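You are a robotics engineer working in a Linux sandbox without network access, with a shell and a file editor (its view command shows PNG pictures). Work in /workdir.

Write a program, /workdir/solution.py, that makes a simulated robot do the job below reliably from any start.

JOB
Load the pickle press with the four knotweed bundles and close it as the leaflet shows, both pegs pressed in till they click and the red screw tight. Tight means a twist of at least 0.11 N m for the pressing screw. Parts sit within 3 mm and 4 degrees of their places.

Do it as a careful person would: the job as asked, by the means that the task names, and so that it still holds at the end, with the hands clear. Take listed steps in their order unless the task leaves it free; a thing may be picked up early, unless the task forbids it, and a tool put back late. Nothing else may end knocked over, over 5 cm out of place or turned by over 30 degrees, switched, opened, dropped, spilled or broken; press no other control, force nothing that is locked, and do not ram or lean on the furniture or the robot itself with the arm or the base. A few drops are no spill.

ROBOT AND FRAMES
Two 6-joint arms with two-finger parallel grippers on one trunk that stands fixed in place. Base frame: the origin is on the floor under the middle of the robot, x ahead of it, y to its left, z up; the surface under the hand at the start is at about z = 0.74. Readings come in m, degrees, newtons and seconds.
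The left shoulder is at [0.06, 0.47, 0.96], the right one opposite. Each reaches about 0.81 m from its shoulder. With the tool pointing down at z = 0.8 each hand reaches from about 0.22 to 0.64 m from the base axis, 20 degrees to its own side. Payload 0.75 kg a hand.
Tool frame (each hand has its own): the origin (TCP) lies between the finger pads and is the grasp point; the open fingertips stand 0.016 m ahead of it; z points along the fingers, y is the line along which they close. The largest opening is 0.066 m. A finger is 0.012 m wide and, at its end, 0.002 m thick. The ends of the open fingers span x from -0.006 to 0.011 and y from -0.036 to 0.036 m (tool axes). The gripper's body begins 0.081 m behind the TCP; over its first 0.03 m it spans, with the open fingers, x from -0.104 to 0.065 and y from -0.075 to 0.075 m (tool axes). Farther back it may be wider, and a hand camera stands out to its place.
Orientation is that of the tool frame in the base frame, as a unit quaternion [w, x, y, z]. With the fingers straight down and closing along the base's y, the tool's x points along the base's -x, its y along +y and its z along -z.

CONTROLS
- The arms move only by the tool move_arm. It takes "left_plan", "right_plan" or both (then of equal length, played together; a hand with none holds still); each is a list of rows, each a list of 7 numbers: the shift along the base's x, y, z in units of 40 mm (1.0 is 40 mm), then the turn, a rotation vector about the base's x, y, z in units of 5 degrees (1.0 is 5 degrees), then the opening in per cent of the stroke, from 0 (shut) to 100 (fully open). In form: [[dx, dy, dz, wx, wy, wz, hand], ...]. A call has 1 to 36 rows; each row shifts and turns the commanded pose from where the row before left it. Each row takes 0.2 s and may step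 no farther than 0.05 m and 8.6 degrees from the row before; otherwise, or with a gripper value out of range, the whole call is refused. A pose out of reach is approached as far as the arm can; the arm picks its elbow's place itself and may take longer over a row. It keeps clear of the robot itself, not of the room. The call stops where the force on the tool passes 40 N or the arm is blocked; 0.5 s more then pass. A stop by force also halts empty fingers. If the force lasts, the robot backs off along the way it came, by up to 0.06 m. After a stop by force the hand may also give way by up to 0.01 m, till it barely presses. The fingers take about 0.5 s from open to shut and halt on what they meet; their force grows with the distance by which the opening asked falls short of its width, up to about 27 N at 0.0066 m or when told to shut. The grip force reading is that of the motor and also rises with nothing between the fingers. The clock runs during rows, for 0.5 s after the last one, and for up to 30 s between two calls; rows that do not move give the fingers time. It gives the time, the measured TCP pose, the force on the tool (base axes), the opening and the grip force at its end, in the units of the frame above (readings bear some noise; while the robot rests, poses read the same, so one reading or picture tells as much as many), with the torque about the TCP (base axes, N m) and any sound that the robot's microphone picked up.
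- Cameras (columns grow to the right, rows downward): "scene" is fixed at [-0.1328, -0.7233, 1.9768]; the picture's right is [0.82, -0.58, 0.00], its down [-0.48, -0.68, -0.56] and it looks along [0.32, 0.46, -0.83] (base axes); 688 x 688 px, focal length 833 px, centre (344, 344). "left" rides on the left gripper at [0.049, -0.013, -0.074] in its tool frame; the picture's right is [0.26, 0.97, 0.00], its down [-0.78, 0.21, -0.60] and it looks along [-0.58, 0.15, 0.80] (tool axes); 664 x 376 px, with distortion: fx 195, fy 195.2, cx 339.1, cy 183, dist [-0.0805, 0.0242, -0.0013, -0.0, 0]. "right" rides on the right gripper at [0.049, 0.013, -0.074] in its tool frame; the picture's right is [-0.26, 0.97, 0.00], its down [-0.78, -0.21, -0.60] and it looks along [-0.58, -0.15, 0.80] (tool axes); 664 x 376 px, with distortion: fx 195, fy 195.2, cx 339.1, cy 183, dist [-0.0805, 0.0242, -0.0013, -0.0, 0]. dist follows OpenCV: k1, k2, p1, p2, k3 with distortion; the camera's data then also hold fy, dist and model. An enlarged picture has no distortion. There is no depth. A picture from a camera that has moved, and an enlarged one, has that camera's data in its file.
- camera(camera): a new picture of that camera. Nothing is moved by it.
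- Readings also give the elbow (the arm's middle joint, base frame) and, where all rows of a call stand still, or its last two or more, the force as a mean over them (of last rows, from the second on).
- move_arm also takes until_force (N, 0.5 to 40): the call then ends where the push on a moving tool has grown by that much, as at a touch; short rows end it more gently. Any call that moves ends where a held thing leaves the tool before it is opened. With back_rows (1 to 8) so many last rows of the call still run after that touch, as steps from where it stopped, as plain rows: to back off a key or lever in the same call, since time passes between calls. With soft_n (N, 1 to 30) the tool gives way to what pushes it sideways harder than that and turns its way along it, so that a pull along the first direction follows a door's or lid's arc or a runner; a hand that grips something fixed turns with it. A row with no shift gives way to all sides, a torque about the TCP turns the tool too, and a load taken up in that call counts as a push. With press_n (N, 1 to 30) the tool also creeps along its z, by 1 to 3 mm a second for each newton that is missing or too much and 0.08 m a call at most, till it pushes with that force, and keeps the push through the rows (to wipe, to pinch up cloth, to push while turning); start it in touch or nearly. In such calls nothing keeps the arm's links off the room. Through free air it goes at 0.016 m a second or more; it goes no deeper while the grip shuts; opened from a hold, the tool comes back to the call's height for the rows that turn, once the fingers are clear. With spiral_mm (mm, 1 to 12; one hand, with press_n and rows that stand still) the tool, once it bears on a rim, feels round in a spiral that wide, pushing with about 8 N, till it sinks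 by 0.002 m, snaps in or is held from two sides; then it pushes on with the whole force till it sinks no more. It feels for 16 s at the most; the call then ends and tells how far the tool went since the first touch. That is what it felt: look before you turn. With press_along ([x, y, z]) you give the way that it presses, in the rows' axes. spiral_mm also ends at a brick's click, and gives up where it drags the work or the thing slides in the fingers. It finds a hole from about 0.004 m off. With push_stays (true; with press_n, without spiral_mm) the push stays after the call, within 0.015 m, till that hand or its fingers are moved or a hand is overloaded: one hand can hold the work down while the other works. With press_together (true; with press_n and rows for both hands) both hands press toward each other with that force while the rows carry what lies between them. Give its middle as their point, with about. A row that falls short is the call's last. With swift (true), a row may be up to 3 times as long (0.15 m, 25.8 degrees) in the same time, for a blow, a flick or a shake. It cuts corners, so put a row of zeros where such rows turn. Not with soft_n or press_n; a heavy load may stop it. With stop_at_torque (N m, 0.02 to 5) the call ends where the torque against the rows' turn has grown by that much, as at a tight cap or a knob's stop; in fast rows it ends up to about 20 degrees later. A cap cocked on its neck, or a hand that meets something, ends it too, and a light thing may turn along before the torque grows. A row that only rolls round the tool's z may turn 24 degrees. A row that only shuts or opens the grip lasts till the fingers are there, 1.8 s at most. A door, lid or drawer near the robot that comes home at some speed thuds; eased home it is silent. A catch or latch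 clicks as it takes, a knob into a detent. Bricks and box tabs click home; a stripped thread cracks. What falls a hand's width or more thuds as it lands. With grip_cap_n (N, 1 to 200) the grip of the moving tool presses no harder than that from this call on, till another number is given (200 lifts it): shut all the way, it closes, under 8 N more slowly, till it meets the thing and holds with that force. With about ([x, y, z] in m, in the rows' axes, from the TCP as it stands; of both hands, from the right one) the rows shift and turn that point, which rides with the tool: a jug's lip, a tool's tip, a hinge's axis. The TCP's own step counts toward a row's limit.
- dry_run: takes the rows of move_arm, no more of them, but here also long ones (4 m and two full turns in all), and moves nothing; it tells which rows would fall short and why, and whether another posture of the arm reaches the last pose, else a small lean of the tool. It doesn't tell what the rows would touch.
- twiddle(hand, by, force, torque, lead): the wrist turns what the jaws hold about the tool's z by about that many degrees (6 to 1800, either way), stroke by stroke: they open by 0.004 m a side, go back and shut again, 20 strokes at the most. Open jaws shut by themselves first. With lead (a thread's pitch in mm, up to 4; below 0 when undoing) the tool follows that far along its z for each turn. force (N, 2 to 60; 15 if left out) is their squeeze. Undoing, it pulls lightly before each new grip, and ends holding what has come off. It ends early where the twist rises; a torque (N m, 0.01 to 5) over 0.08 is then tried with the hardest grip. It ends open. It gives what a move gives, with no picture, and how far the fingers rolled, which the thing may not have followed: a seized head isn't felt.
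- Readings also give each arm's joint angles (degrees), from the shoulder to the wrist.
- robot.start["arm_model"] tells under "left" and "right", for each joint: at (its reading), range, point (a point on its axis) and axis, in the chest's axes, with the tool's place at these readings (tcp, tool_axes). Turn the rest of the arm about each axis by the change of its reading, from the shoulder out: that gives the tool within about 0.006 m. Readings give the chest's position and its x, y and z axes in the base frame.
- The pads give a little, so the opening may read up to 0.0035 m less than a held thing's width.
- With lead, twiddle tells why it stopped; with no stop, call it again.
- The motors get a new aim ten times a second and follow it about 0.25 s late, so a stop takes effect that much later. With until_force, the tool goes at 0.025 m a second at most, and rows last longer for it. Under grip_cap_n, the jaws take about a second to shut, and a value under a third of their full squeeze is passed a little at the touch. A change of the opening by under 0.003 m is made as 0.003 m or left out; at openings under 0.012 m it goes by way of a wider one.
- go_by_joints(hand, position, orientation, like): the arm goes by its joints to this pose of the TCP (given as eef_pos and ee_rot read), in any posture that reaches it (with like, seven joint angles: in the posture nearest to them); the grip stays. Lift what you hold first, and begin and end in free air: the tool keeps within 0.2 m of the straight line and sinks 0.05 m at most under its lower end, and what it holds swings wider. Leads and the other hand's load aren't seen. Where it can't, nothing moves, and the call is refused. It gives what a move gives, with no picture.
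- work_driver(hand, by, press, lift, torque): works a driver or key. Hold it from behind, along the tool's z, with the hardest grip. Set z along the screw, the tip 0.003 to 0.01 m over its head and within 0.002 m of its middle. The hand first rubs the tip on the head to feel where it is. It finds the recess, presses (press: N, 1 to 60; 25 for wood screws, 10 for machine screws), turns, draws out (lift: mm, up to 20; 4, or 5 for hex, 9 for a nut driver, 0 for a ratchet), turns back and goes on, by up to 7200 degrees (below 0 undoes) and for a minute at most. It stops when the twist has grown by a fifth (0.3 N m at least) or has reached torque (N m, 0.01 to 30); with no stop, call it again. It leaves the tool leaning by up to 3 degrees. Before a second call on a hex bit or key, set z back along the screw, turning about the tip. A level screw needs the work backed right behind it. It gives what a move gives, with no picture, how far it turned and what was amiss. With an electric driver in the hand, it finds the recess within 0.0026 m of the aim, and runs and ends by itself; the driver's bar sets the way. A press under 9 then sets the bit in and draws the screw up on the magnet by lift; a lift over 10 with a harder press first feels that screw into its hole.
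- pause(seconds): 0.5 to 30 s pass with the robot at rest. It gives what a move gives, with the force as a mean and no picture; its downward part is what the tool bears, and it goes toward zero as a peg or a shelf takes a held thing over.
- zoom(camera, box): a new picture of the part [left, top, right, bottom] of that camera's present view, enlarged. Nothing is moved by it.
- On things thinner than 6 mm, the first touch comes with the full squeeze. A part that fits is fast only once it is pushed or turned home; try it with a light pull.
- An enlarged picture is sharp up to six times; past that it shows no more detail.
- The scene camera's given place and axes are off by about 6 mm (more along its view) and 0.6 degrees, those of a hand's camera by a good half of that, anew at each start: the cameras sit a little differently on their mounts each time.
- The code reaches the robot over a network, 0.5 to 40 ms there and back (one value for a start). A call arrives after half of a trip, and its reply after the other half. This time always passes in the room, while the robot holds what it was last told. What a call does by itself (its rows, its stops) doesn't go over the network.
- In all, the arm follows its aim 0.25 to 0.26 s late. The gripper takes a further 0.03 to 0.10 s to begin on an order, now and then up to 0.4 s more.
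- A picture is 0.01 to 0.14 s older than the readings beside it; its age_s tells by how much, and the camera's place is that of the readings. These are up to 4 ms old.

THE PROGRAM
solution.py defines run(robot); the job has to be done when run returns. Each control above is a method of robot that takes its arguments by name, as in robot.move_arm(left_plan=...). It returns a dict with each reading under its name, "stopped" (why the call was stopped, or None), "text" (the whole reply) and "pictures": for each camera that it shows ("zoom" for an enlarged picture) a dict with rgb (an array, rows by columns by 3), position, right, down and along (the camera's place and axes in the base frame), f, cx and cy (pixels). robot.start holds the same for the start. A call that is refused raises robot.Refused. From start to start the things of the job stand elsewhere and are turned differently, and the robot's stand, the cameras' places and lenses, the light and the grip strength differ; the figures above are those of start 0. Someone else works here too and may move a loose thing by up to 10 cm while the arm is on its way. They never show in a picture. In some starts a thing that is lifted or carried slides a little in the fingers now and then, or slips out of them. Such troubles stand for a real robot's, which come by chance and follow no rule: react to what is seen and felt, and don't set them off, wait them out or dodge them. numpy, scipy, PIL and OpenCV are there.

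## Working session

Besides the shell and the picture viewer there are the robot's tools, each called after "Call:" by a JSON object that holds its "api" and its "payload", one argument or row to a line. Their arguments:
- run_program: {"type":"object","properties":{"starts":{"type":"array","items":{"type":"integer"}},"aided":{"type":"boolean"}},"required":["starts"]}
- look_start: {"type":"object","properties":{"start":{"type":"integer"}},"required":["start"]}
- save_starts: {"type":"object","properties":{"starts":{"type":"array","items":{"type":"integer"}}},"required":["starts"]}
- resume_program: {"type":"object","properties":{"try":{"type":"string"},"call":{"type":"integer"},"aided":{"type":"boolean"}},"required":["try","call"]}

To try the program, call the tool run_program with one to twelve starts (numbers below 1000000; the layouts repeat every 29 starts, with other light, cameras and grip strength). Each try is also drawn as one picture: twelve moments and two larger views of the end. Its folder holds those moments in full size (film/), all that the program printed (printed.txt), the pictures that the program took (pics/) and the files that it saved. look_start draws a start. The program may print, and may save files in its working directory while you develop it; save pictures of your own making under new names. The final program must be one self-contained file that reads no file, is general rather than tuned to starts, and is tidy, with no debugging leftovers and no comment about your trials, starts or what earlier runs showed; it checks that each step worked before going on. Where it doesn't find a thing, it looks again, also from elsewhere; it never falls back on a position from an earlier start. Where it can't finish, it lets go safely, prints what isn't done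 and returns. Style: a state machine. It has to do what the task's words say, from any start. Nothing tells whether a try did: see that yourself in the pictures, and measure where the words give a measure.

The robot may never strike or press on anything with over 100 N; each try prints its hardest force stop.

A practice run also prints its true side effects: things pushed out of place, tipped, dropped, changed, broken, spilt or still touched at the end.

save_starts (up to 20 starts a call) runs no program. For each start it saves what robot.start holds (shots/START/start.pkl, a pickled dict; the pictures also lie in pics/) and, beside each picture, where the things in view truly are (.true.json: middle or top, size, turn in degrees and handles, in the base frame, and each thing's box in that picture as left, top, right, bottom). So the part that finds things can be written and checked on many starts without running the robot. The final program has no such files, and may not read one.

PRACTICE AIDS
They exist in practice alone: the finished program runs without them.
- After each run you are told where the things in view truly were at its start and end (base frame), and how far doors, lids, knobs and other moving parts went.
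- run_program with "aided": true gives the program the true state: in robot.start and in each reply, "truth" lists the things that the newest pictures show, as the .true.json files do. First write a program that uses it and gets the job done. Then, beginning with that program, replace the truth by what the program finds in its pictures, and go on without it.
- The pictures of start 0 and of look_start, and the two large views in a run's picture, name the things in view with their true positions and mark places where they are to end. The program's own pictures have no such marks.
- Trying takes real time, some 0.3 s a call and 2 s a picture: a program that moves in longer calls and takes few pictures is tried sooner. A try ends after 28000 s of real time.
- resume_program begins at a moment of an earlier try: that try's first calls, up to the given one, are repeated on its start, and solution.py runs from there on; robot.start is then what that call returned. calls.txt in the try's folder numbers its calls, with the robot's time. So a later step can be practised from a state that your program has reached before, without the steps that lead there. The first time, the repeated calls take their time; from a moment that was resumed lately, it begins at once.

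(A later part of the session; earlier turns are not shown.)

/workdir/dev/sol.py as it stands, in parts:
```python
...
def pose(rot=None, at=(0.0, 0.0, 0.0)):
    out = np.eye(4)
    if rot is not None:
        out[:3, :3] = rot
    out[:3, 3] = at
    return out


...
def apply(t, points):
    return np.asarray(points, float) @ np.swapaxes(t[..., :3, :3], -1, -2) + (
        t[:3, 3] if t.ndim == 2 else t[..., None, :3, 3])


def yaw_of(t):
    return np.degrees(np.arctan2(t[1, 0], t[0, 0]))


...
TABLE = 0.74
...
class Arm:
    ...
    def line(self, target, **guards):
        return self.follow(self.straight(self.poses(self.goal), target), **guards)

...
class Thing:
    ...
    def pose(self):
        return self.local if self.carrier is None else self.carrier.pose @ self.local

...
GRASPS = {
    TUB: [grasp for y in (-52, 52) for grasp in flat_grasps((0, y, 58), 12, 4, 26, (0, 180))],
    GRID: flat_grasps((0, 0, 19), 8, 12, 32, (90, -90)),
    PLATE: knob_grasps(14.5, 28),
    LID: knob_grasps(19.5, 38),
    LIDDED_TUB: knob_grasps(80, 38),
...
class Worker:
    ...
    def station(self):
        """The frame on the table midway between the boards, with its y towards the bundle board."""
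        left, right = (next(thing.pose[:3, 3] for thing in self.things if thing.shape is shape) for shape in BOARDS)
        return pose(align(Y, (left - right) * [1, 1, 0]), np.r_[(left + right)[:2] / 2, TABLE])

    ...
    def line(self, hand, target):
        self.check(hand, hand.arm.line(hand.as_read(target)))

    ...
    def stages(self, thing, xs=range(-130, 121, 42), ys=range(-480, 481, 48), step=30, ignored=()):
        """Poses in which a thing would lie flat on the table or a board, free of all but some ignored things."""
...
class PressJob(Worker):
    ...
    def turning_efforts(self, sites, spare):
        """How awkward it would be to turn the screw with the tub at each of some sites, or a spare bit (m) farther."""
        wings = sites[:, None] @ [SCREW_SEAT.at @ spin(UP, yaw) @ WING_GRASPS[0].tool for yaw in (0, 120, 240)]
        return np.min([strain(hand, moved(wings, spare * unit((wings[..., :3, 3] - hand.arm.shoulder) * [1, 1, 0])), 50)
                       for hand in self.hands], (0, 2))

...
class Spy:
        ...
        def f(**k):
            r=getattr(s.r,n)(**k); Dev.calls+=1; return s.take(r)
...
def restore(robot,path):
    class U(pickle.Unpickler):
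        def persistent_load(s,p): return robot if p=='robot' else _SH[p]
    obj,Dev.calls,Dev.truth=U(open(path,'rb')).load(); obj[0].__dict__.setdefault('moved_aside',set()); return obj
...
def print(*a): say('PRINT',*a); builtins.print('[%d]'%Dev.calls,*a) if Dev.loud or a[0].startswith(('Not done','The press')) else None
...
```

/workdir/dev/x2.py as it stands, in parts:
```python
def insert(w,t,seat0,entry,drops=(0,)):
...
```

```bash
cd /workdir; cat src/f_eyes.py; cat dev/hook.py
```

```text
# ---------------------------------------------------------------- finding things

WORK_AREA = np.array([[0.16, -0.68], [0.9, 0.72]])
LEAST_MARKED = {TUB: 0.6, GRID: 0.7, PLATE: 0.45, LID: 0.6, BUNDLE: 0.45}


class Eyes:
    """Takes pictures of things and keeps the map up to date."""

    def __init__(self, cameras, things):
        self.cameras, self.things = cameras, things
        self.map = Map(cameras, things)

    def support(self, points):
        """Height of the table or board under each point."""
        heights = np.full(len(points), TABLE)
        for board in self.things:
            if board.shape in BOARDS and board.known:
                over = (abs(apply(inverse(board.pose), points)[:, :2]) < board.shape.boxes[0, 1, :2]).all(1)
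                heights[over] = BOARD_TOP
        return heights

    def resting(self, shape, at, level=True):
        """The pose of a thing that lies about there, and the covariance of that guess."""
        heights = np.array([TABLE])
        if shape not in (*BOARDS, LEAFLET):
            heights = self.support(apply(at, grown(shape.points, 3 * MM)))
        at = moved(at, UP * (heights.mean() + shape.rest[2, 3] - at[2, 3]))
        lean = 6 if shape.radius < 0.06 else 2.5
        if level and np.ptp(heights) == 0:
            return at, spread((60, 60, 0.6), (0.4, 0.4, 30)) + spread(0, (0, 0, 7 * (shape is SCREW)), at)
        return at, spread((60, 60, 5), (lean, lean, 30))

    def _clear(self, camera, view, thing, strict=False):
        """Mark in a view what may stand in front of a thing or be taken for it; if strict, also what is half clear."""
        camera.mask(view, held=thing is not None and thing.carrier is camera)
        others = [other for other in self.things if other.known and other is not thing
                  and other.shape not in BOARDS and other.carrier is not camera]
        view.blockers = [(other.pose, other.shape.boxes if strict else other.shape.opaque) for other in others]
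        view.blockers += [(at, shape.boxes) for shape, at in self._robot_parts(camera)]
        view.twins = [other.pose[:3, 3] for other in others if thing is not None and other.shape is thing.shape]
        return view

    def _robot_parts(self, camera):
        """The shapes and poses of the parts of the robot that may come between a camera and the table."""
        return [(ROBOT_BODY, np.eye(4))] + [part for hand in self.cameras if isinstance(hand, Hand) and hand is not camera
                                            for part in hand.obstacles(hand.pose)]

    def picture(self, camera, thing, poses, margin):
        """A close view that shows a thing at any of some poses and a margin (m) round it, or None."""
        points = apply(np.array(poses), thing.shape.bounds).reshape(-1, 1, 3)
        box = camera.box_around((points + margin * np.array([X, -X, Y, -Y])).reshape(-1, 3))
        if box is None:
            return None
        view = camera.view(box)
        distance = norm(poses[0][:3, 3] - view.camera[:3, 3])
        return self._clear(camera, view.coarser(distance / thing.shape.grain), thing)

    @staticmethod
    def seek(view, shape, poses, span, axes=(X, Y)):
        """The pose that suits a view best, among some poses shifted by up to span along two axes."""
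        distance = norm(poses[0][:3, 3] - view.camera[:3, 3])
        step = max(span / 12, 2 * distance / view.focal)
        return Sweep(view, shape.guises[0], step, distance).peaks(poses, axes, span)[0][1]

    def scatter(self, view, shape, expected, prior):
        """A few poses that suit a view, out of many that are spread over a prior."""
        ray = unit(expected[:3, 3] - view.camera[:3, 3])
        twists = np.random.default_rng(0).multivariate_normal(np.zeros(6), 2 * prior, (3, 16))
        twists[..., :3] = (twists[..., :3] @ ray)[..., None] * ray
        axes = align(UP, ray).T[:2]
        span = np.clip(3 * np.sqrt(np.linalg.eigvalsh(axes @ prior[:3, :3] @ axes.T)[-1]), 8 * MM, 0.04)
        return [self.seek(view, shape, [nudged(expected, twist) for twist in group], span, axes) for group in twists]

    def measure(self, camera, thing, expected, prior, span, swing):
        """Fit a thing in a close picture, seeking it within span (m) and swing (degrees) on the level."""
        shape = thing.shape
        count = int(np.radians(swing) * shape.radius / max(span / 6, 2 * MM))
        poses = [turned(expected, UP, angle) for angle in np.linspace(-swing, swing, 2 * count + 3)[1:-1]]
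        view = self.picture(camera, thing, poses, max(span + 2 * MM, 8 * MM + 0.15 * shape.radius))
        return view and Fit.best(view, shape, expected, prior, (None, self.seek(view, shape, poses, span)))

    @staticmethod
    def convincing(fit, shape):
        return fit is not None and fit.merit() >= shape.fair - 0.23 and fit.shown >= 0.06 and fit.surprise < 6

    def _astray(self, view, thing, prior):
        """How far a thing may have slid or tipped unnoticed, and where a view suggests that it is then."""
        shape, at = thing.shape, thing.pose
        if isinstance(thing.carrier, Hand):
            tool, swivel = thing.carrier.pose, shape in (PLATE, LID)
            pinch, slide = tool @ shift(2.6, 0, 10), 4 + 0.1 * norm(thing.local[:3, 3]) / MM
            poses = [pinch @ spin(Y, pitch) @ inverse(pinch) @ at @ spin(UP, yaw)
                     for pitch in range(-18, 19, 6) for yaw in (range(-20, 21, 5) if swivel else [0])]
            return (spread((slide, 0.6, slide), (1.5, 8, 1.5), tool) + spread(0, (0, 0, 8 * swivel), at),
                    [self.seek(view, shape, group, 9 * MM, tool[:3, ::2].T[:2]) for group in (poses, [at])])
        if thing.carrier and shape is SCREW:
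            return spread(3, (3, 3, 40)), [self.seek(view, shape, [turned(at, UP, yaw) for yaw in range(-90, 90, 6)], 8 * MM)]
        doubt = spread((4, 4, 5), (4, 4, 4))
        return doubt, self.scatter(view, shape, at, prior + doubt)

    def observe(self, camera, thing, firm=False):
        """Look for a thing where the map has it, or unless firm, near there. Corrects the map; tells if it is there."""
        shape = thing.shape
        for _ in range(2):
            prior, rows = self.map.doubt(camera, thing)
            ray = unit((thing.pose - camera.pose @ camera.mount)[:3, 3])
            flatten = np.column_stack([np.eye(2), ray[:2] / max(-ray[2], 0.4)])
            span = np.clip(3 * np.sqrt(np.linalg.eigvalsh(flatten @ prior[:3, :3] @ flatten.T)[-1]), 4 * MM, 0.05)
            swing = np.clip(3 * np.degrees(np.sqrt(prior[5, 5])), 1, 25)
            fit = self.measure(camera, thing, thing.pose, prior, span, swing)
            if fit is None:
                return False
            if fit.match < shape.fair and thing.carrier is not camera:
                guesses = self.scatter(fit.view, shape, thing.pose, prior)
                fit = max(fit, Fit.best(fit.view, shape, thing.pose, prior, guesses), key=Fit.merit)
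            if (fit.match < shape.fair or fit.surprise > 3.5) and not firm:
                doubt, guesses = self._astray(fit.view, thing, prior)
                other = Fit.best(fit.view, shape, thing.pose, prior + doubt, [fit.pose, *guesses])
                gain = other.merit() - fit.merit() + 0.1 * (fit.surprise > 3.5)
                seated = isinstance(thing.carrier, Thing) and shape in (GRID, PLATE)
                if gain > 0.4 * (1 - shape.fair) + 0.03 + 0.07 * seated and other.match > shape.fair - 0.1:
                    self.map.loosen(thing, doubt)
                    fit, prior = other, prior + doubt
            if not self.convincing(fit, shape):
                return False
            self.map.absorb(fit, prior, rows)
            if span < 0.4 * shape.radius:
                break
        return True

    def pinpoint(self, hand, thing, point):
        """Bring a hand's camera into step with the part of a thing round a point. Tells whether that is there."""
        box = hand.box_around(point + block(24, 24, 12))
        if box is None:
            return False
        view = hand.view(box)
        ray = point - view.camera[:3, 3]
        view = self._clear(hand, view.coarser(norm(ray) / (0.17 * MM)), thing)
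        self.map.loosen(hand, spread((1.2, 1.2, 0.2), 0, pose(align(UP, ray))))
        prior, rows = self.map.doubt(hand, thing)
        fit = Fit(view, thing.shape, thing.pose, prior)
        if fit.match > 0.6:
            self.map.absorb(fit, prior, rows)
        return fit.match > 0.6

    def _sketch(self, hand, thing=None):
        """An empty view from a hand, with what would be in its way."""
        blank = np.zeros((*hand.size[::-1] // 2, 3), np.uint8)
        view = View(blank, hand.lens["f"] / 2.1, hand.size / 4, hand.pose @ hand.mount)
        return self._clear(hand, view, thing, strict=True)

    def shares(self, hand, tools, thing, at, blockers=()):
        """How much of a thing's outline at a pose a hand would see from each of some tool poses."""
        view, shares = self._sketch(hand, thing), []
        view.blockers += [(place, shape.opaque) for shape, place in blockers]
        for tool in tools:
            view.camera = tool @ hand.mount
            shown, whole = (len(view.outline(thing.shape, at, 3, whole)[0]) for whole in (False, True))
            shares.append(min(shown / max(whole, 1), 0.92))
        return np.array(shares)

    def chances(self, hand, tools, spots):
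        """How likely a hand is to notice a small thing at each of some spots, from each of some tool poses."""
        view = self._sketch(hand)
        view.hidden = cv2.dilate(view.hidden, np.ones((15, 15), np.uint8))
        view.blockers = [(thing.pose, thing.shape.boxes) for thing in self.things
                         if thing.known and thing.shape in (TUB, LIDDED_TUB, LEAFLET)]
        chances = np.zeros((len(tools), len(spots)))
        for row, tool in zip(chances, tools):
            view.camera = tool @ hand.mount
            shown = np.flatnonzero(view.inside(view.project(spots), 10))
            x, y = view.project(spots[shown]).astype(int).T
            shown = shown[(view.hidden[y, x] == 0) & ~view.blocked(spots[shown])]
            row[shown] = np.clip((0.47 - norm(spots[shown] - view.camera[:3, 3])) / 0.14, 0, 1)
        return chances

    @staticmethod
    def candidates(view, shape, area, lies):
        """Likely poses (score, pose) of a shape within an area, at any yaw in one of some lies; the best first."""
        eye = view.camera[:3, 3]
        cell = np.clip(0.3 * (eye[2] - TABLE), 0.06, 0.36)
        step = max(2 * MM, shape.radius / (36 if shape is TUB else 22))
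        yaws = np.arange(0, shape.period, min(np.degrees(2 * step / shape.radius), 12))
        counts = np.ceil((area[1] - area[0]) / cell).astype(int)
        half = (area[1] - area[0]) / counts / 2
        sweeps, found, clutter = {}, [], 0.8 * (shape is PEG)
        for index in np.ndindex(*counts):
            middle = np.r_[area[0] + (2 * np.array(index) + 1) * half, TABLE + 4 * MM]
            seen = apply(inverse(view.camera), middle)
            if seen[2] < 0.04 or not view.inside(view.pixels(seen), -cell * view.focal / seen[2] / 2):
                continue
            band = round(2 * np.log2(seen[2]))
            if band not in sweeps:
                sweeps[band] = Sweep(view, shape, step, 2 ** (band / 2))
            poses = [moved(spin(UP, yaw) @ lie, middle) for yaw in yaws for lie in lies]
            found += sweeps[band].peaks(poses, (X, Y), half.max(), 6, 24 if shape.radius < 0.06 else 48, clutter)
        return sorted((peak for peak in found if peak[0] > 0.28 - 0.13 * clutter), key=lambda peak: -peak[0])

    def _taken(self, shape, at):
        """Whether a pose lies off the table or where something else is; the leaflet faces the robot from the back."""
        boards, border = shape in BOARDS, min(0.7 * shape.radius, 0.12)
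        if (at[:2, 3] < WORK_AREA[0] + border).any() or (at[:2, 3] > WORK_AREA[1] - border).any():
            return True
        if shape is LEAFLET and (at[0, 3] < WORK_AREA[:, 0].mean() - 0.04 or at[0, 2] > -0.6):
            return True
        return any(box_distance(other.pose, other.shape.boxes, at[:3, 3])
                   < (60 if boards else 9 if other.shape is shape else 2) * MM
                   for other in self.things if other.known and (other.shape in BOARDS) == boards)

    @staticmethod
    def quality(fit, shape, shown):
        """How much better than fair a fit is, where some share of the outline ought to show."""
        return (fit.match - shape.fair - 0.5 * max(shown - fit.shown, 0) - (fit.surprise > 6)
                - 0.6 * max(LEAST_MARKED.get(shape, 0) - fit.marked, 0))

    def examine(self, camera, thing, at):
        """Take a close look at a candidate. Tells the quality of its fit, that fit, and whether it lies level."""
        shape = thing.shape
        expected, prior = self.resting(shape, at)
        fit = self.measure(camera, thing, expected, prior + self.map.height_doubt(camera),
                           8 * MM + 0.13 * shape.radius, 20 if shape.radius < 0.06 else 4)
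        if fit is None:
            return -np.inf, None, True
        options = [(fit, True)]
        for level, flip in [(False, 0)] + [(True, 180)] * (shape is PRESS_BOARD):
            guess = turned(fit.pose, UP, flip)
            expected, prior = self.resting(shape, guess, level)
            options.append((Fit.best(fit.view, shape, expected, prior + self.map.height_doubt(camera), [guess]), level))
        return max(((self.quality(fit, shape, 0.8) - 0.07 * (not level), fit, level) for fit, level in options),
                   key=lambda verdict: verdict[0])

    def adopt(self, camera, thing, fit, level):
        """Put a thing on the map where a fit has it."""
        shape, found = thing.shape, fit.pose
        if shape.period == 180 and thing.last_seen is not None and found[:3, 0] @ thing.last_seen[:3, 0] < 0:
            found = found @ spin(UP, 180)
        flat = moved(spin(UP, yaw_of(found)) @ shape.rest, found[:3, 3])
        self.map.enter(thing, *self.resting(shape, flat, level))
        prior, rows = self.map.doubt(camera, thing)
        self.map.absorb(Fit.best(fit.view, shape, thing.pose, prior, [found]), prior, rows)

    def overview(self, camera, things):
        """A wide view, without the robot, in which to seek some things."""
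        for twin in self.things:
            if isinstance(camera, Hand) and twin.known and not twin.carrier and any(
                    twin.shape is thing.shape for thing in things):
                self.observe(camera, twin, firm=True)
        view = camera.wide_view()
        camera.mask(view)
        for shape, at in self._robot_parts(camera):
            view.hide(shape.solids, at)
        return view

    def search(self, camera, things, area, leniency=0.1):
        """Look over an area for things whose places are not known. Tells whether all were found."""
        view = self.overview(camera, things)
< truncated lines 260-272 >
... missing.pop(0), fit, level)
                elif quality > -leniency:
                    doubtful.append((quality, fit, level))
                if not missing or len(tried) >= (9 if shape.radius < 0.06 else 6):
                    break
            for _, fit, level in sorted(doubtful, key=lambda verdict: -verdict[0]):
                if missing and not self._taken(shape, fit.pose):
                    self.adopt(camera, missing.pop(0), fit, level)
        return all(thing.known for thing in things)

    def rummage(self, hand, thing, room, leniency):
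        """Look round where a thing was last seen for it lying on or in something else in a room, level or not."""
        shape, middle = thing.shape, thing.last_seen[:2, 3]
        view = self.overview(hand, [thing])
        for twin in self.things:
            if twin.known and twin.shape is shape:
                view.hide(shape.solids, twin.pose)
        tilts = [(X, 0), (X, 20), (X, -20), (X, 45), (X, -45), (Y, 20), (Y, -20)] + [(X, 90)] * (shape in (PEG, SCREW))
        best = (-leniency, None)
        for height in range(4, 70, 16):
            lies = [raised(turned(shape.rest, axis, degrees), height) for axis, degrees in tilts]
            peaks = self.candidates(view, shape, np.array([middle - 0.09, middle + 0.09]), lies)
            for at in [at for _, at in peaks if abs(room.distance(apply(at, shape.skin))) < 12 * MM][:2]:
                prior = spread((60, 60, 12), (14, 14, 30))
                fit = self.measure(hand, thing, at, prior, 10 * MM, 12)
                if fit is not None:
                    guesses = self.scatter(fit.view, shape, fit.pose, spread(4, 7))
                    fit = Fit.best(fit.view, shape, at, prior, [fit.pose, *guesses])
                    afloat = abs(room.distance(apply(fit.pose, shape.skin)) + 2 * MM)
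                    quality = self.quality(fit, shape, 0.5) - 20 * max(afloat - 5 * MM, 0) + min(fit.merit(), 0)
                    best = max(best, (quality, fit), key=lambda verdict: verdict[0])
        if best[1] is not None:
            handy = UP + unit((hand.arm.shoulder - best[1].pose[:3, 3]) * [1, 1, 0]) / 2
            rolls = range(0, 360, {PEG: 10, SCREW: 180}.get(shape, 360))
            found = max((best[1].pose @ spin(UP, roll) for roll in rolls), key=lambda at: at[:3, 1] @ handy)
            self.map.enter(thing, found, spread(8, 8), beside=hand)
            if not self.observe(hand, thing, firm=True):
                self.map.forget(thing)
"""development logging: wraps robot and some methods; exec'd in the solution's namespace"""
import os, time, pickle, builtins
np.set_printoptions(precision=2,suppress=True,linewidth=170)
class Dev:
    truth={}; keys=set(); n=0; calls=0; clock=0; log=None; keep=True; t0=time.time()
def say(*a):
    if Dev.log is None: Dev.log=open('dev.txt','w')
    builtins.print('[%d %.0f]'%(Dev.calls,Dev.clock),*a,file=Dev.log,flush=True)
KIND={'pickle press tub':TUB,'drain grid':GRID,'pressing plate':PLATE,'pickle press lid':LID,'knotweed bundle':BUNDLE,'locking peg':PEG,'pressing screw':SCREW,'knotweed bundle board':BUNDLE_BOARD,'pickle press board':PRESS_BOARD,'pickle press leaflet':LEAFLET}
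def truth_pose(t):
    sh=KIND[t['name']]; R=spin(UP,t['yaw'])
    if t['tilt']>45 and sh is not BUNDLE: R=R@spin(X,t['tilt'])
    T=moved(R,np.array(t['centre']))
    if sh is BUNDLE or (sh is PEG and t['tilt']>45): return T
    if sh is PEG: return T@shift(z=8)
    if sh is SCREW: return T@shift(z=15.5)
    return T@shift(z=-t['size'][2]*500)
def versus(shape,at):
    shape=TUB if shape is LIDDED_TUB else shape
    c=[truth_pose(t) for t in Dev.truth.get(shape,[])]
    if not c: return ''
    T=min(c,key=lambda T:norm(T[:3,3]-at[:3,3])); p=at@shift(z=-8) if shape is PEG and T[2,2]>.99 and at[2,2]<.5 else at
    return 'err %s yaw %.1f'%(((p[:3,3]-T[:3,3])*1000).round(1),(yaw_of(at)-yaw_of(T)+90)%180-90)
class Spy:
    def __init__(s,r): s.r=r; s.start=r.start; s.Refused=r.Refused; s.take(r.start)
    def take(s,r):
        Dev.clock=r.get('clock',Dev.clock); new={}
        for t in r.get('truth') or []:
            if t['name'] in KIND: new.setdefault(KIND[t['name']],[]).append(t)
        for k,v in new.items():
            old=[o for o in Dev.truth.get(k,[]) if all(norm(np.subtract(o['centre'],t['centre']))>.015 for t in v)]
            Dev.truth[k]=(v+old)[:{BUNDLE:4,PEG:2}.get(k,1)]
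        if r.get('stopped'): say('STOP',r['stopped'])
        if 'out of reach' in r.get('text',''): say('REACH',[l for l in r['text'].split('\n') if 'out of reach' in l][0][-150:])
        for k in r:
            if k not in Dev.keys and not any(x in k for x in ('times','allow','mean force','stopped in')): Dev.keys.add(k); Dev.calls and say('KEY',k,str(r[k])[:200])
        for l in r.get('text','').split('\n'):
            if any(x in l.lower() for x in ('sound','click','thud','crack','micro','hear')): say('SOUND',l[:200])
        return r
    def __getattr__(s,n):
        def f(**k):
            r=getattr(s.r,n)(**k); Dev.calls+=1; return s.take(r)
        return f
def snap(view,items,tag):
    im=view.rgb[...,::-1].copy()
    im[(view.hidden>0)&((np.add.outer(np.arange(im.shape[0]),np.arange(im.shape[1]))%12)==0)]=(160,60,0)
    for sh,T,col in items:
        P,n,hole=view.outline(sh,T,4)
        for x,y in np.round(view.pixels(P)).astype(int): im[y:y+2,x:x+1]=col
    os.makedirs('v',exist_ok=True); cv2.imwrite('v/%04d_%s.jpg'%(Dev.calls,tag.replace(' ','_')),im,[1,88])
def wrap_method(cls,name,after):
    old=getattr(cls,name)
    def new(self,*a,**k):
        r=old(self,*a,**k); after(self,r,*a,**k); return r
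    setattr(cls,name,new)
def _m(self,fit,camera,thing,expected,prior,span,swing,*a,**k):
    Dev.lastfit,Dev.lastexp,Dev.lastprior=fit,expected,prior
    if fit is None: return say(' measure',camera.name,thing.name,'not in view')
    say(' measure %s %s span %.0f/%.0f match %.2f mk %.2f shown %.2f surp %.1f'%(camera.name,thing.name,span*1000,swing,fit.match,fit.marked,fit.shown,fit.surprise),(fit.twist*np.r_[[1000]*3,[57.3]*3]).round(1),versus(thing.shape,fit.pose))
    if Dev.keep and not thing.known: snap(fit.view,[(thing.shape,expected,(0,200,255)),(thing.shape,fit.pose,(0,0,255))],camera.name+'_'+thing.name)
wrap_method(Eyes,'measure',_m)
def dump(name,v,shape,**k):
    os.makedirs('o',exist_ok=True)
    pickle.dump(dict(png=cv2.imencode('.png',v.rgb)[1],hidden=np.packbits(v.hidden),focal=v.focal,centre=v.centre,camera=v.camera,blockers=v.blockers,shape=[n for n,x in _SH.items() if x is shape][0],exp=Dev.lastexp,prior=Dev.lastprior,truth=Dev.truth.get(TUB if shape is LIDDED_TUB else shape),**k),open('o/%04d_%s.pkl'%(Dev.calls,name.replace(' ','_')),'wb'))
def _cf(s,r,cam,t,at):
    say('examine',t.name,'%.2f'%r[0],at[:3,3].round(3))
    if Dev.lastfit is not None and Dev.lastfit.match>.5: dump('c_%s_%s'%(cam.name,t.name),Dev.lastfit.view,t.shape,found=Dev.lastfit.pose,result=r[0])
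wrap_method(Eyes,'examine',_cf)
wrap_method(Eyes,'adopt',lambda s,r,c,t,*a: say('FOUND',c.name,t.name,t.pose[:3,3].round(3),versus(t.shape,t.pose)))
_cands=Eyes.candidates; Eyes.candidates=lambda s,*a: _cands(*a)
wrap_method(Eyes,'candidates',lambda s,r,*a: say('cands',np.array([x[0] for x in r[:8]]),'t %.0f'%(time.time()-Dev.t0)))
wrap_method(Hand,'calibrate',lambda s,r: say('calib',s.name,r,s.mount[:3,3]*1000))
_SH={n:v for n,v in list(globals().items()) if isinstance(v,Shape)}
def checkpoint(obj,tag):
    class P(pickle.Pickler):
        def persistent_id(s,o):
            if isinstance(o,Spy): return 'robot'
            if isinstance(o,Shape): return [n for n,v in _SH.items() if v is o][0]
    with open('ck_%s_%d.pkl'%(tag,Dev.calls),'wb') as f: P(f).dump((obj,Dev.calls,Dev.truth))
def restore(robot,path):
    class U(pickle.Unpickler):
        def persistent_load(s,p): return robot if p=='robot' else _SH[p]
    obj,Dev.calls,Dev.truth=U(open(path,'rb')).load(); obj[0].__dict__.setdefault('moved_aside',set()); return obj
def rel(tub,t):
    T=inverse(tub.pose)@t.pose
    return '%s yaw %.1f tilt %.1f'%((T[:3,3]*1000).round(1),(yaw_of(T)+90)%180-90,angle_between(T[:3,2],UP))
def _tw(a,b): return (twist_to(a,b)*np.r_[[1000]*3,[57.3]*3]).round(1)
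wrap_method(Arm,'grip',lambda s,r,o: say('grip',s.side,'%.1f -> %.1f'%(o*1000,r*1000),s.reply[s.side+'_grasp_force']))
wrap_method(Worker,'line',lambda s,r,h,t: say('line',h.name,h.pose[:3,3].round(4)*1000,'lag',(h.arm.lag()*1000).round(1),'F',h.arm.force,'w %.1f'%(h.arm.width*1000)))
wrap_method(Worker,'settle',lambda s,r,h,*a,**k: say('settle',h.name,'lag',(h.arm.lag()*1000).round(1),'trim',h.arm.trim.round(1)))
wrap_method(Worker,'travel',lambda s,r,h,t: say('travel',h.name,t[:3,3].round(3),'q',h.arm.posture.round(),'bias',_tw(np.eye(4),h.local)))
wrap_method(Worker,'take',lambda s,r,p,t,*a: say('TOOK',t.name,p.hand.name,'yaw lean roll',p.grasp.yaw,p.grasp.lean,p.grasp.roll,'cost %.1f'%p.cost))
wrap_method(Worker,'see_load',lambda s,r,c,h: say('inhand',c.name,r,_tw(inverse(h.grasp.tool),h.load.local)))
def photo(w,name,at,r=.12,tag='photo'):
    cam=w.scene if name=='scene' else [h for h in w.hands if h.name==name][0]
    b=cam.box_around(at+block(1000*r,1000*r,500*r))
    if b is not None: snap(cam.view(b),[],tag)
def all_things():
    return [Thing(n,s) for n,s in [('leaflet',LEAFLET),('bboard',BUNDLE_BOARD),('pboard',PRESS_BOARD),('tub',TUB),('lid',LID),('grid',GRID),('plate',PLATE),('screw',SCREW)]+[('bundle%d'%i,BUNDLE) for i in range(4)]+[('peg%d'%i,PEG) for i in range(2)]]

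_absorb=Map.absorb
def _ab(s,fit,*a): Dev.absorbed=fit; _absorb(s,fit,*a)
Map.absorb=_ab
def _pp(self,r,h,t,p):
    f=Dev.absorbed
    if not r: return say(' pinpoint',h.name,'failed')
    say(' pinpoint %s match %.2f surp %.1f'%(h.name,f.match,f.surprise),(f.twist*np.r_[[1000]*3,[57.3]*3]).round(1))
    if Dev.keep: snap(f.view,[(t.shape,f.pose,(0,0,255))],h.name+'_pin')
wrap_method(Eyes,'pinpoint',_pp)

def _obs(self,r,cam,t,**k):
    if Dev.lastfit is None: return
    f=Dev.absorbed if r else Dev.lastfit
    if f is not Dev.lastfit: say('  refit %s match %.2f surp %.1f'%(t.name,f.match,f.surprise),(f.twist*np.r_[[1000]*3,[57.3]*3]).round(1),versus(t.shape,f.pose))
    if not r: say('  UNSEEN',cam.name,t.name)
    if Dev.keep: snap(f.view,[(t.shape,Dev.lastexp,(0,200,255)),(t.shape,f.pose,(0,0,255))],cam.name+'_'+t.name+('' if r else '_BAD'))
    if not r or f is not Dev.lastfit or f.match<t.shape.fair-.05:
        dump(cam.name+'_'+t.name,f.view,t.shape,tool=t.carrier.pose if isinstance(t.carrier,Hand) else None)
wrap_method(Eyes,'observe',_obs)
def true_rel(job,t):
    """truth of the nearest such thing in the true tub's frame"""
    if not Dev.truth.get(TUB) or not Dev.truth.get(t.shape): return ''
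    tub=truth_pose(Dev.truth[TUB][0]); tub=tub if tub[:3,0]@job.tub.pose[:3,0]>0 else tub@spin(UP,180)
    me=job.in_tub(t); c=min(Dev.truth[t.shape],key=lambda x:norm((inverse(tub)@truth_pose(x))[:3,3]-me[:3,3])); T=inverse(tub)@truth_pose(c)
    return 'TRUE %s yaw %.0f tilt %s'%((T[:3,3]*1000).round(1),(yaw_of(T)+90)%180-90,c['tilt'])
wrap_method(PressJob,'sight',lambda s,r,h,*a: say('SIGHT',h.load.name,rel(s.tub,h.load),true_rel(s,h.load)))
wrap_method(PressJob,'post_watcher',lambda s,r,h,t: say('WATCHER',r and r.name))
wrap_method(PressJob,'efforts',lambda s,r,sites: say('EFFORTS',r[0].round(1),r.min().round(1),sites[r.argmin()][:2,3].round(3),yaw_of(sites[r.argmin()]).round(),'now',sites[0][:2,3].round(3),yaw_of(sites[0]).round(),len(r)))
wrap_method(PressJob,'stand_in_hole',lambda s,r,t,*a: say('STANDS',r,t.name,rel(s.tub,t),true_rel(s,t)))
wrap_method(PressJob,'push_till_click',lambda s,r,*a: say('CLICK',r))
wrap_method(Arm,'push',lambda s,r,at,f: say('push',f[-1].round(),'F',s.force,'off',((s.tool[:3,3]-at[:3,3])*1000).round(1),'z %.1f'%(s.tool[2,3]*1000)))
wrap_method(Arm,'twist',lambda s,r,*a: say('TWIST',r,s.posture.round(),'M',s.moment,'F',s.force))
wrap_method(Arm,'feel',lambda s,r,*a: say('FEEL',s.trouble))
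wrap_method(Worker,'lower',lambda s,r,*a,**k: say('lowered %.1f'%r))
wrap_method(PressJob,'lay',lambda s,r,h,w,g: say('LAID',(g[:3,3]*1000).round(1),'grasp',(h.grasp.tool[:3,3]*1000).round(1)))
wrap_method(Planner,'direct',lambda s,r,*a: say('direct %.1f'%r.cost))
wrap_method(Planner,'relay',lambda s,r,*a: say('relay %.1f'%r.cost))
wrap_method(PressJob,'sits',lambda s,r,t,*a: say('REVIEW',r,t.name,rel(s.tub,t),true_rel(s,t)))
def all_true(job):
    if not Dev.truth.get(TUB) or not job.tub.known: return ''
    tub=truth_pose(Dev.truth[TUB][0]); tub=tub if tub[:3,0]@job.tub.pose[:3,0]>0 else tub@spin(UP,180); out=[]
    for sh,n in ((GRID,'G'),(BUNDLE,'B'),(PLATE,'P'),(LID,'L'),(PEG,'p'),(SCREW,'S')):
        for c in Dev.truth.get(sh,[]):
            T=inverse(tub)@truth_pose(c); p=T[:3,3]*1000
            if abs(p[0])<110 and abs(p[1])<55: out.append('%s(%.1f %.1f %.0f y%.0f t%s)'%(n,*p,(yaw_of(T)+90)%180-90,c['tilt']))
    return ' '.join(out)
wrap_method(PressJob,'sits',lambda s,r,t,*a: say('ALL',all_true(s)))
import builtins,traceback
def print(*a): say('PRINT',*a); builtins.print('[%d]'%Dev.calls,*a) if Dev.loud or a[0].startswith(('Not done','The press')) else None
Dev.loud=False; Dev.lastfit=None
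def _logged(job,state,f):
    def g():
        say('STATE',state.name,'t %.0f cpu %.0f'%(time.time()-Dev.t0,time.process_time()))
        hs=job.handlers; job.handlers=None; checkpoint((job,state),state.name); job.handlers=hs
        if state is Dev.until: raise SystemExit
        return f()
    return g
Dev.until=None; PressJob.PATIENCE=7
def dev_run(robot,until=None,ck=None):
    robot=Spy(robot); Dev.until=until; first=State.SURVEY
    job=PressJob(robot) if ck is None else None
    if ck: job,first=restore(robot,ck); job.handlers={k:getattr(job,v) for k,v in _HANDLERS.items()}
    job.handlers={k:_logged(job,k,f) for k,f in job.handlers.items()}
    if ck: job.handlers[State.SURVEY]=lambda: first
    try: job.run()
    except SystemExit: pass
    except Exception: say('CRASH',traceback.format_exc()); builtins.print(traceback.format_exc()[-600:])
    say('FINAL',all_true(job))
    say('END t %.0f cpu %.0f'%(time.time()-Dev.t0,time.process_time()))
_HANDLERS=dict(zip(State,'survey place_tub fit_grid fit_bundle fit_plate fit_lid fit_peg fit_screw tighten clear'.split()))
wrap_method(Eyes,'rummage',lambda s,r,c,t,*a: say('RUMMAGE',t.name,t.known and (t.pose[:3,3].round(3),angle_between(t.pose[:3,:3]@t.shape.rest[2,:3],UP).round(),versus(t.shape,t.pose))))
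wrap_method(Planner,'handiest',lambda s,r,*a: say('handiest %.1f'%r.cost,r.hand.name,r.grasp.yaw,r.grasp.lean,r.grasp.roll,r.grasp.askew,r.grasp.width))
wrap_method(PressJob,'move_aside',lambda s,r,t,site: say('ASIDE',t.name,t.pose[:2,3].round(3),'site',site[:2,3].round(3)))
wrap_method(PressJob,'shove_grid',lambda s,r,by: say('SHOVED',(s.tub.pose[:3,:3].T@by*1000).round(1),all_true(s)))
wrap_method(PressJob,'place_tub',lambda s,r: say('SITE',s.tub.pose[:2,3].round(3),yaw_of(s.tub.pose).round()))
```

```bash
cd /workdir; cat > dev/t31.py <<'EOF'
import sys; sys.path.insert(0,'/workdir/dev'); import os; os.chdir('/tmp')
from sol import *
from builtins import print
import glob,time
d=sys.argv[1]
job,_=restore(None,sorted(glob.glob(f'{d}/ck_TUB_*.pkl'),key=lambda f:int(f.split('_')[-1][:-4]))[0])
img=np.full((900,1400,3),255,np.uint8)
def px(p): return np.int32(np.stack([700-p[...,1]*1000,900-p[...,0]*1000],-1))
for t in job.things:
    for b in t.shape.blocks:
        cv2.polylines(img,[cv2.convexHull(px(apply(t.pose,b)))],True,(0,0,0))
st=job.station(); print('station',st[:3,3],yaw_of(st))
xs,ys=np.meshgrid(np.arange(.2,.8,.01),np.arange(-.5,.5,.01))
S=np.array([pose(at=np.array([x,y,TABLE])) for x,y in zip(xs.ravel(),ys.ravel())])
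e=job.turning_efforts(S,.015); e0=job.turning_efforts(S,0)
for s,a,b in zip(S,e,e0):
    if np.isfinite(b): cv2.circle(img,tuple(px(s[:3,3])),2,(0,0,255) if np.isinf(a) else (0,int(max(0,220-20*a)),0),-1)
movable=[t for t in job.things if t.shape in GRASPS and t is not job.tub]
sites=job.stages(job.tub, range(-110, 81, 27), range(-90, 91, 30), 20, movable)
for s in sites: cv2.circle(img,tuple(px(s[:3,3])),5,(255,0,0),1)
cv2.line(img,tuple(px(apply(st,np.array([-.17,-.6,0])))),tuple(px(apply(st,np.array([-.17,.6,0])))),(255,0,255))
cv2.imwrite('/workdir/dev/m.png',img)
EOF
python3 dev/t31.py /workdir/runs/057_start19
```

```text
station [ 0.5  -0.    0.74] -0.8596501971057173
```

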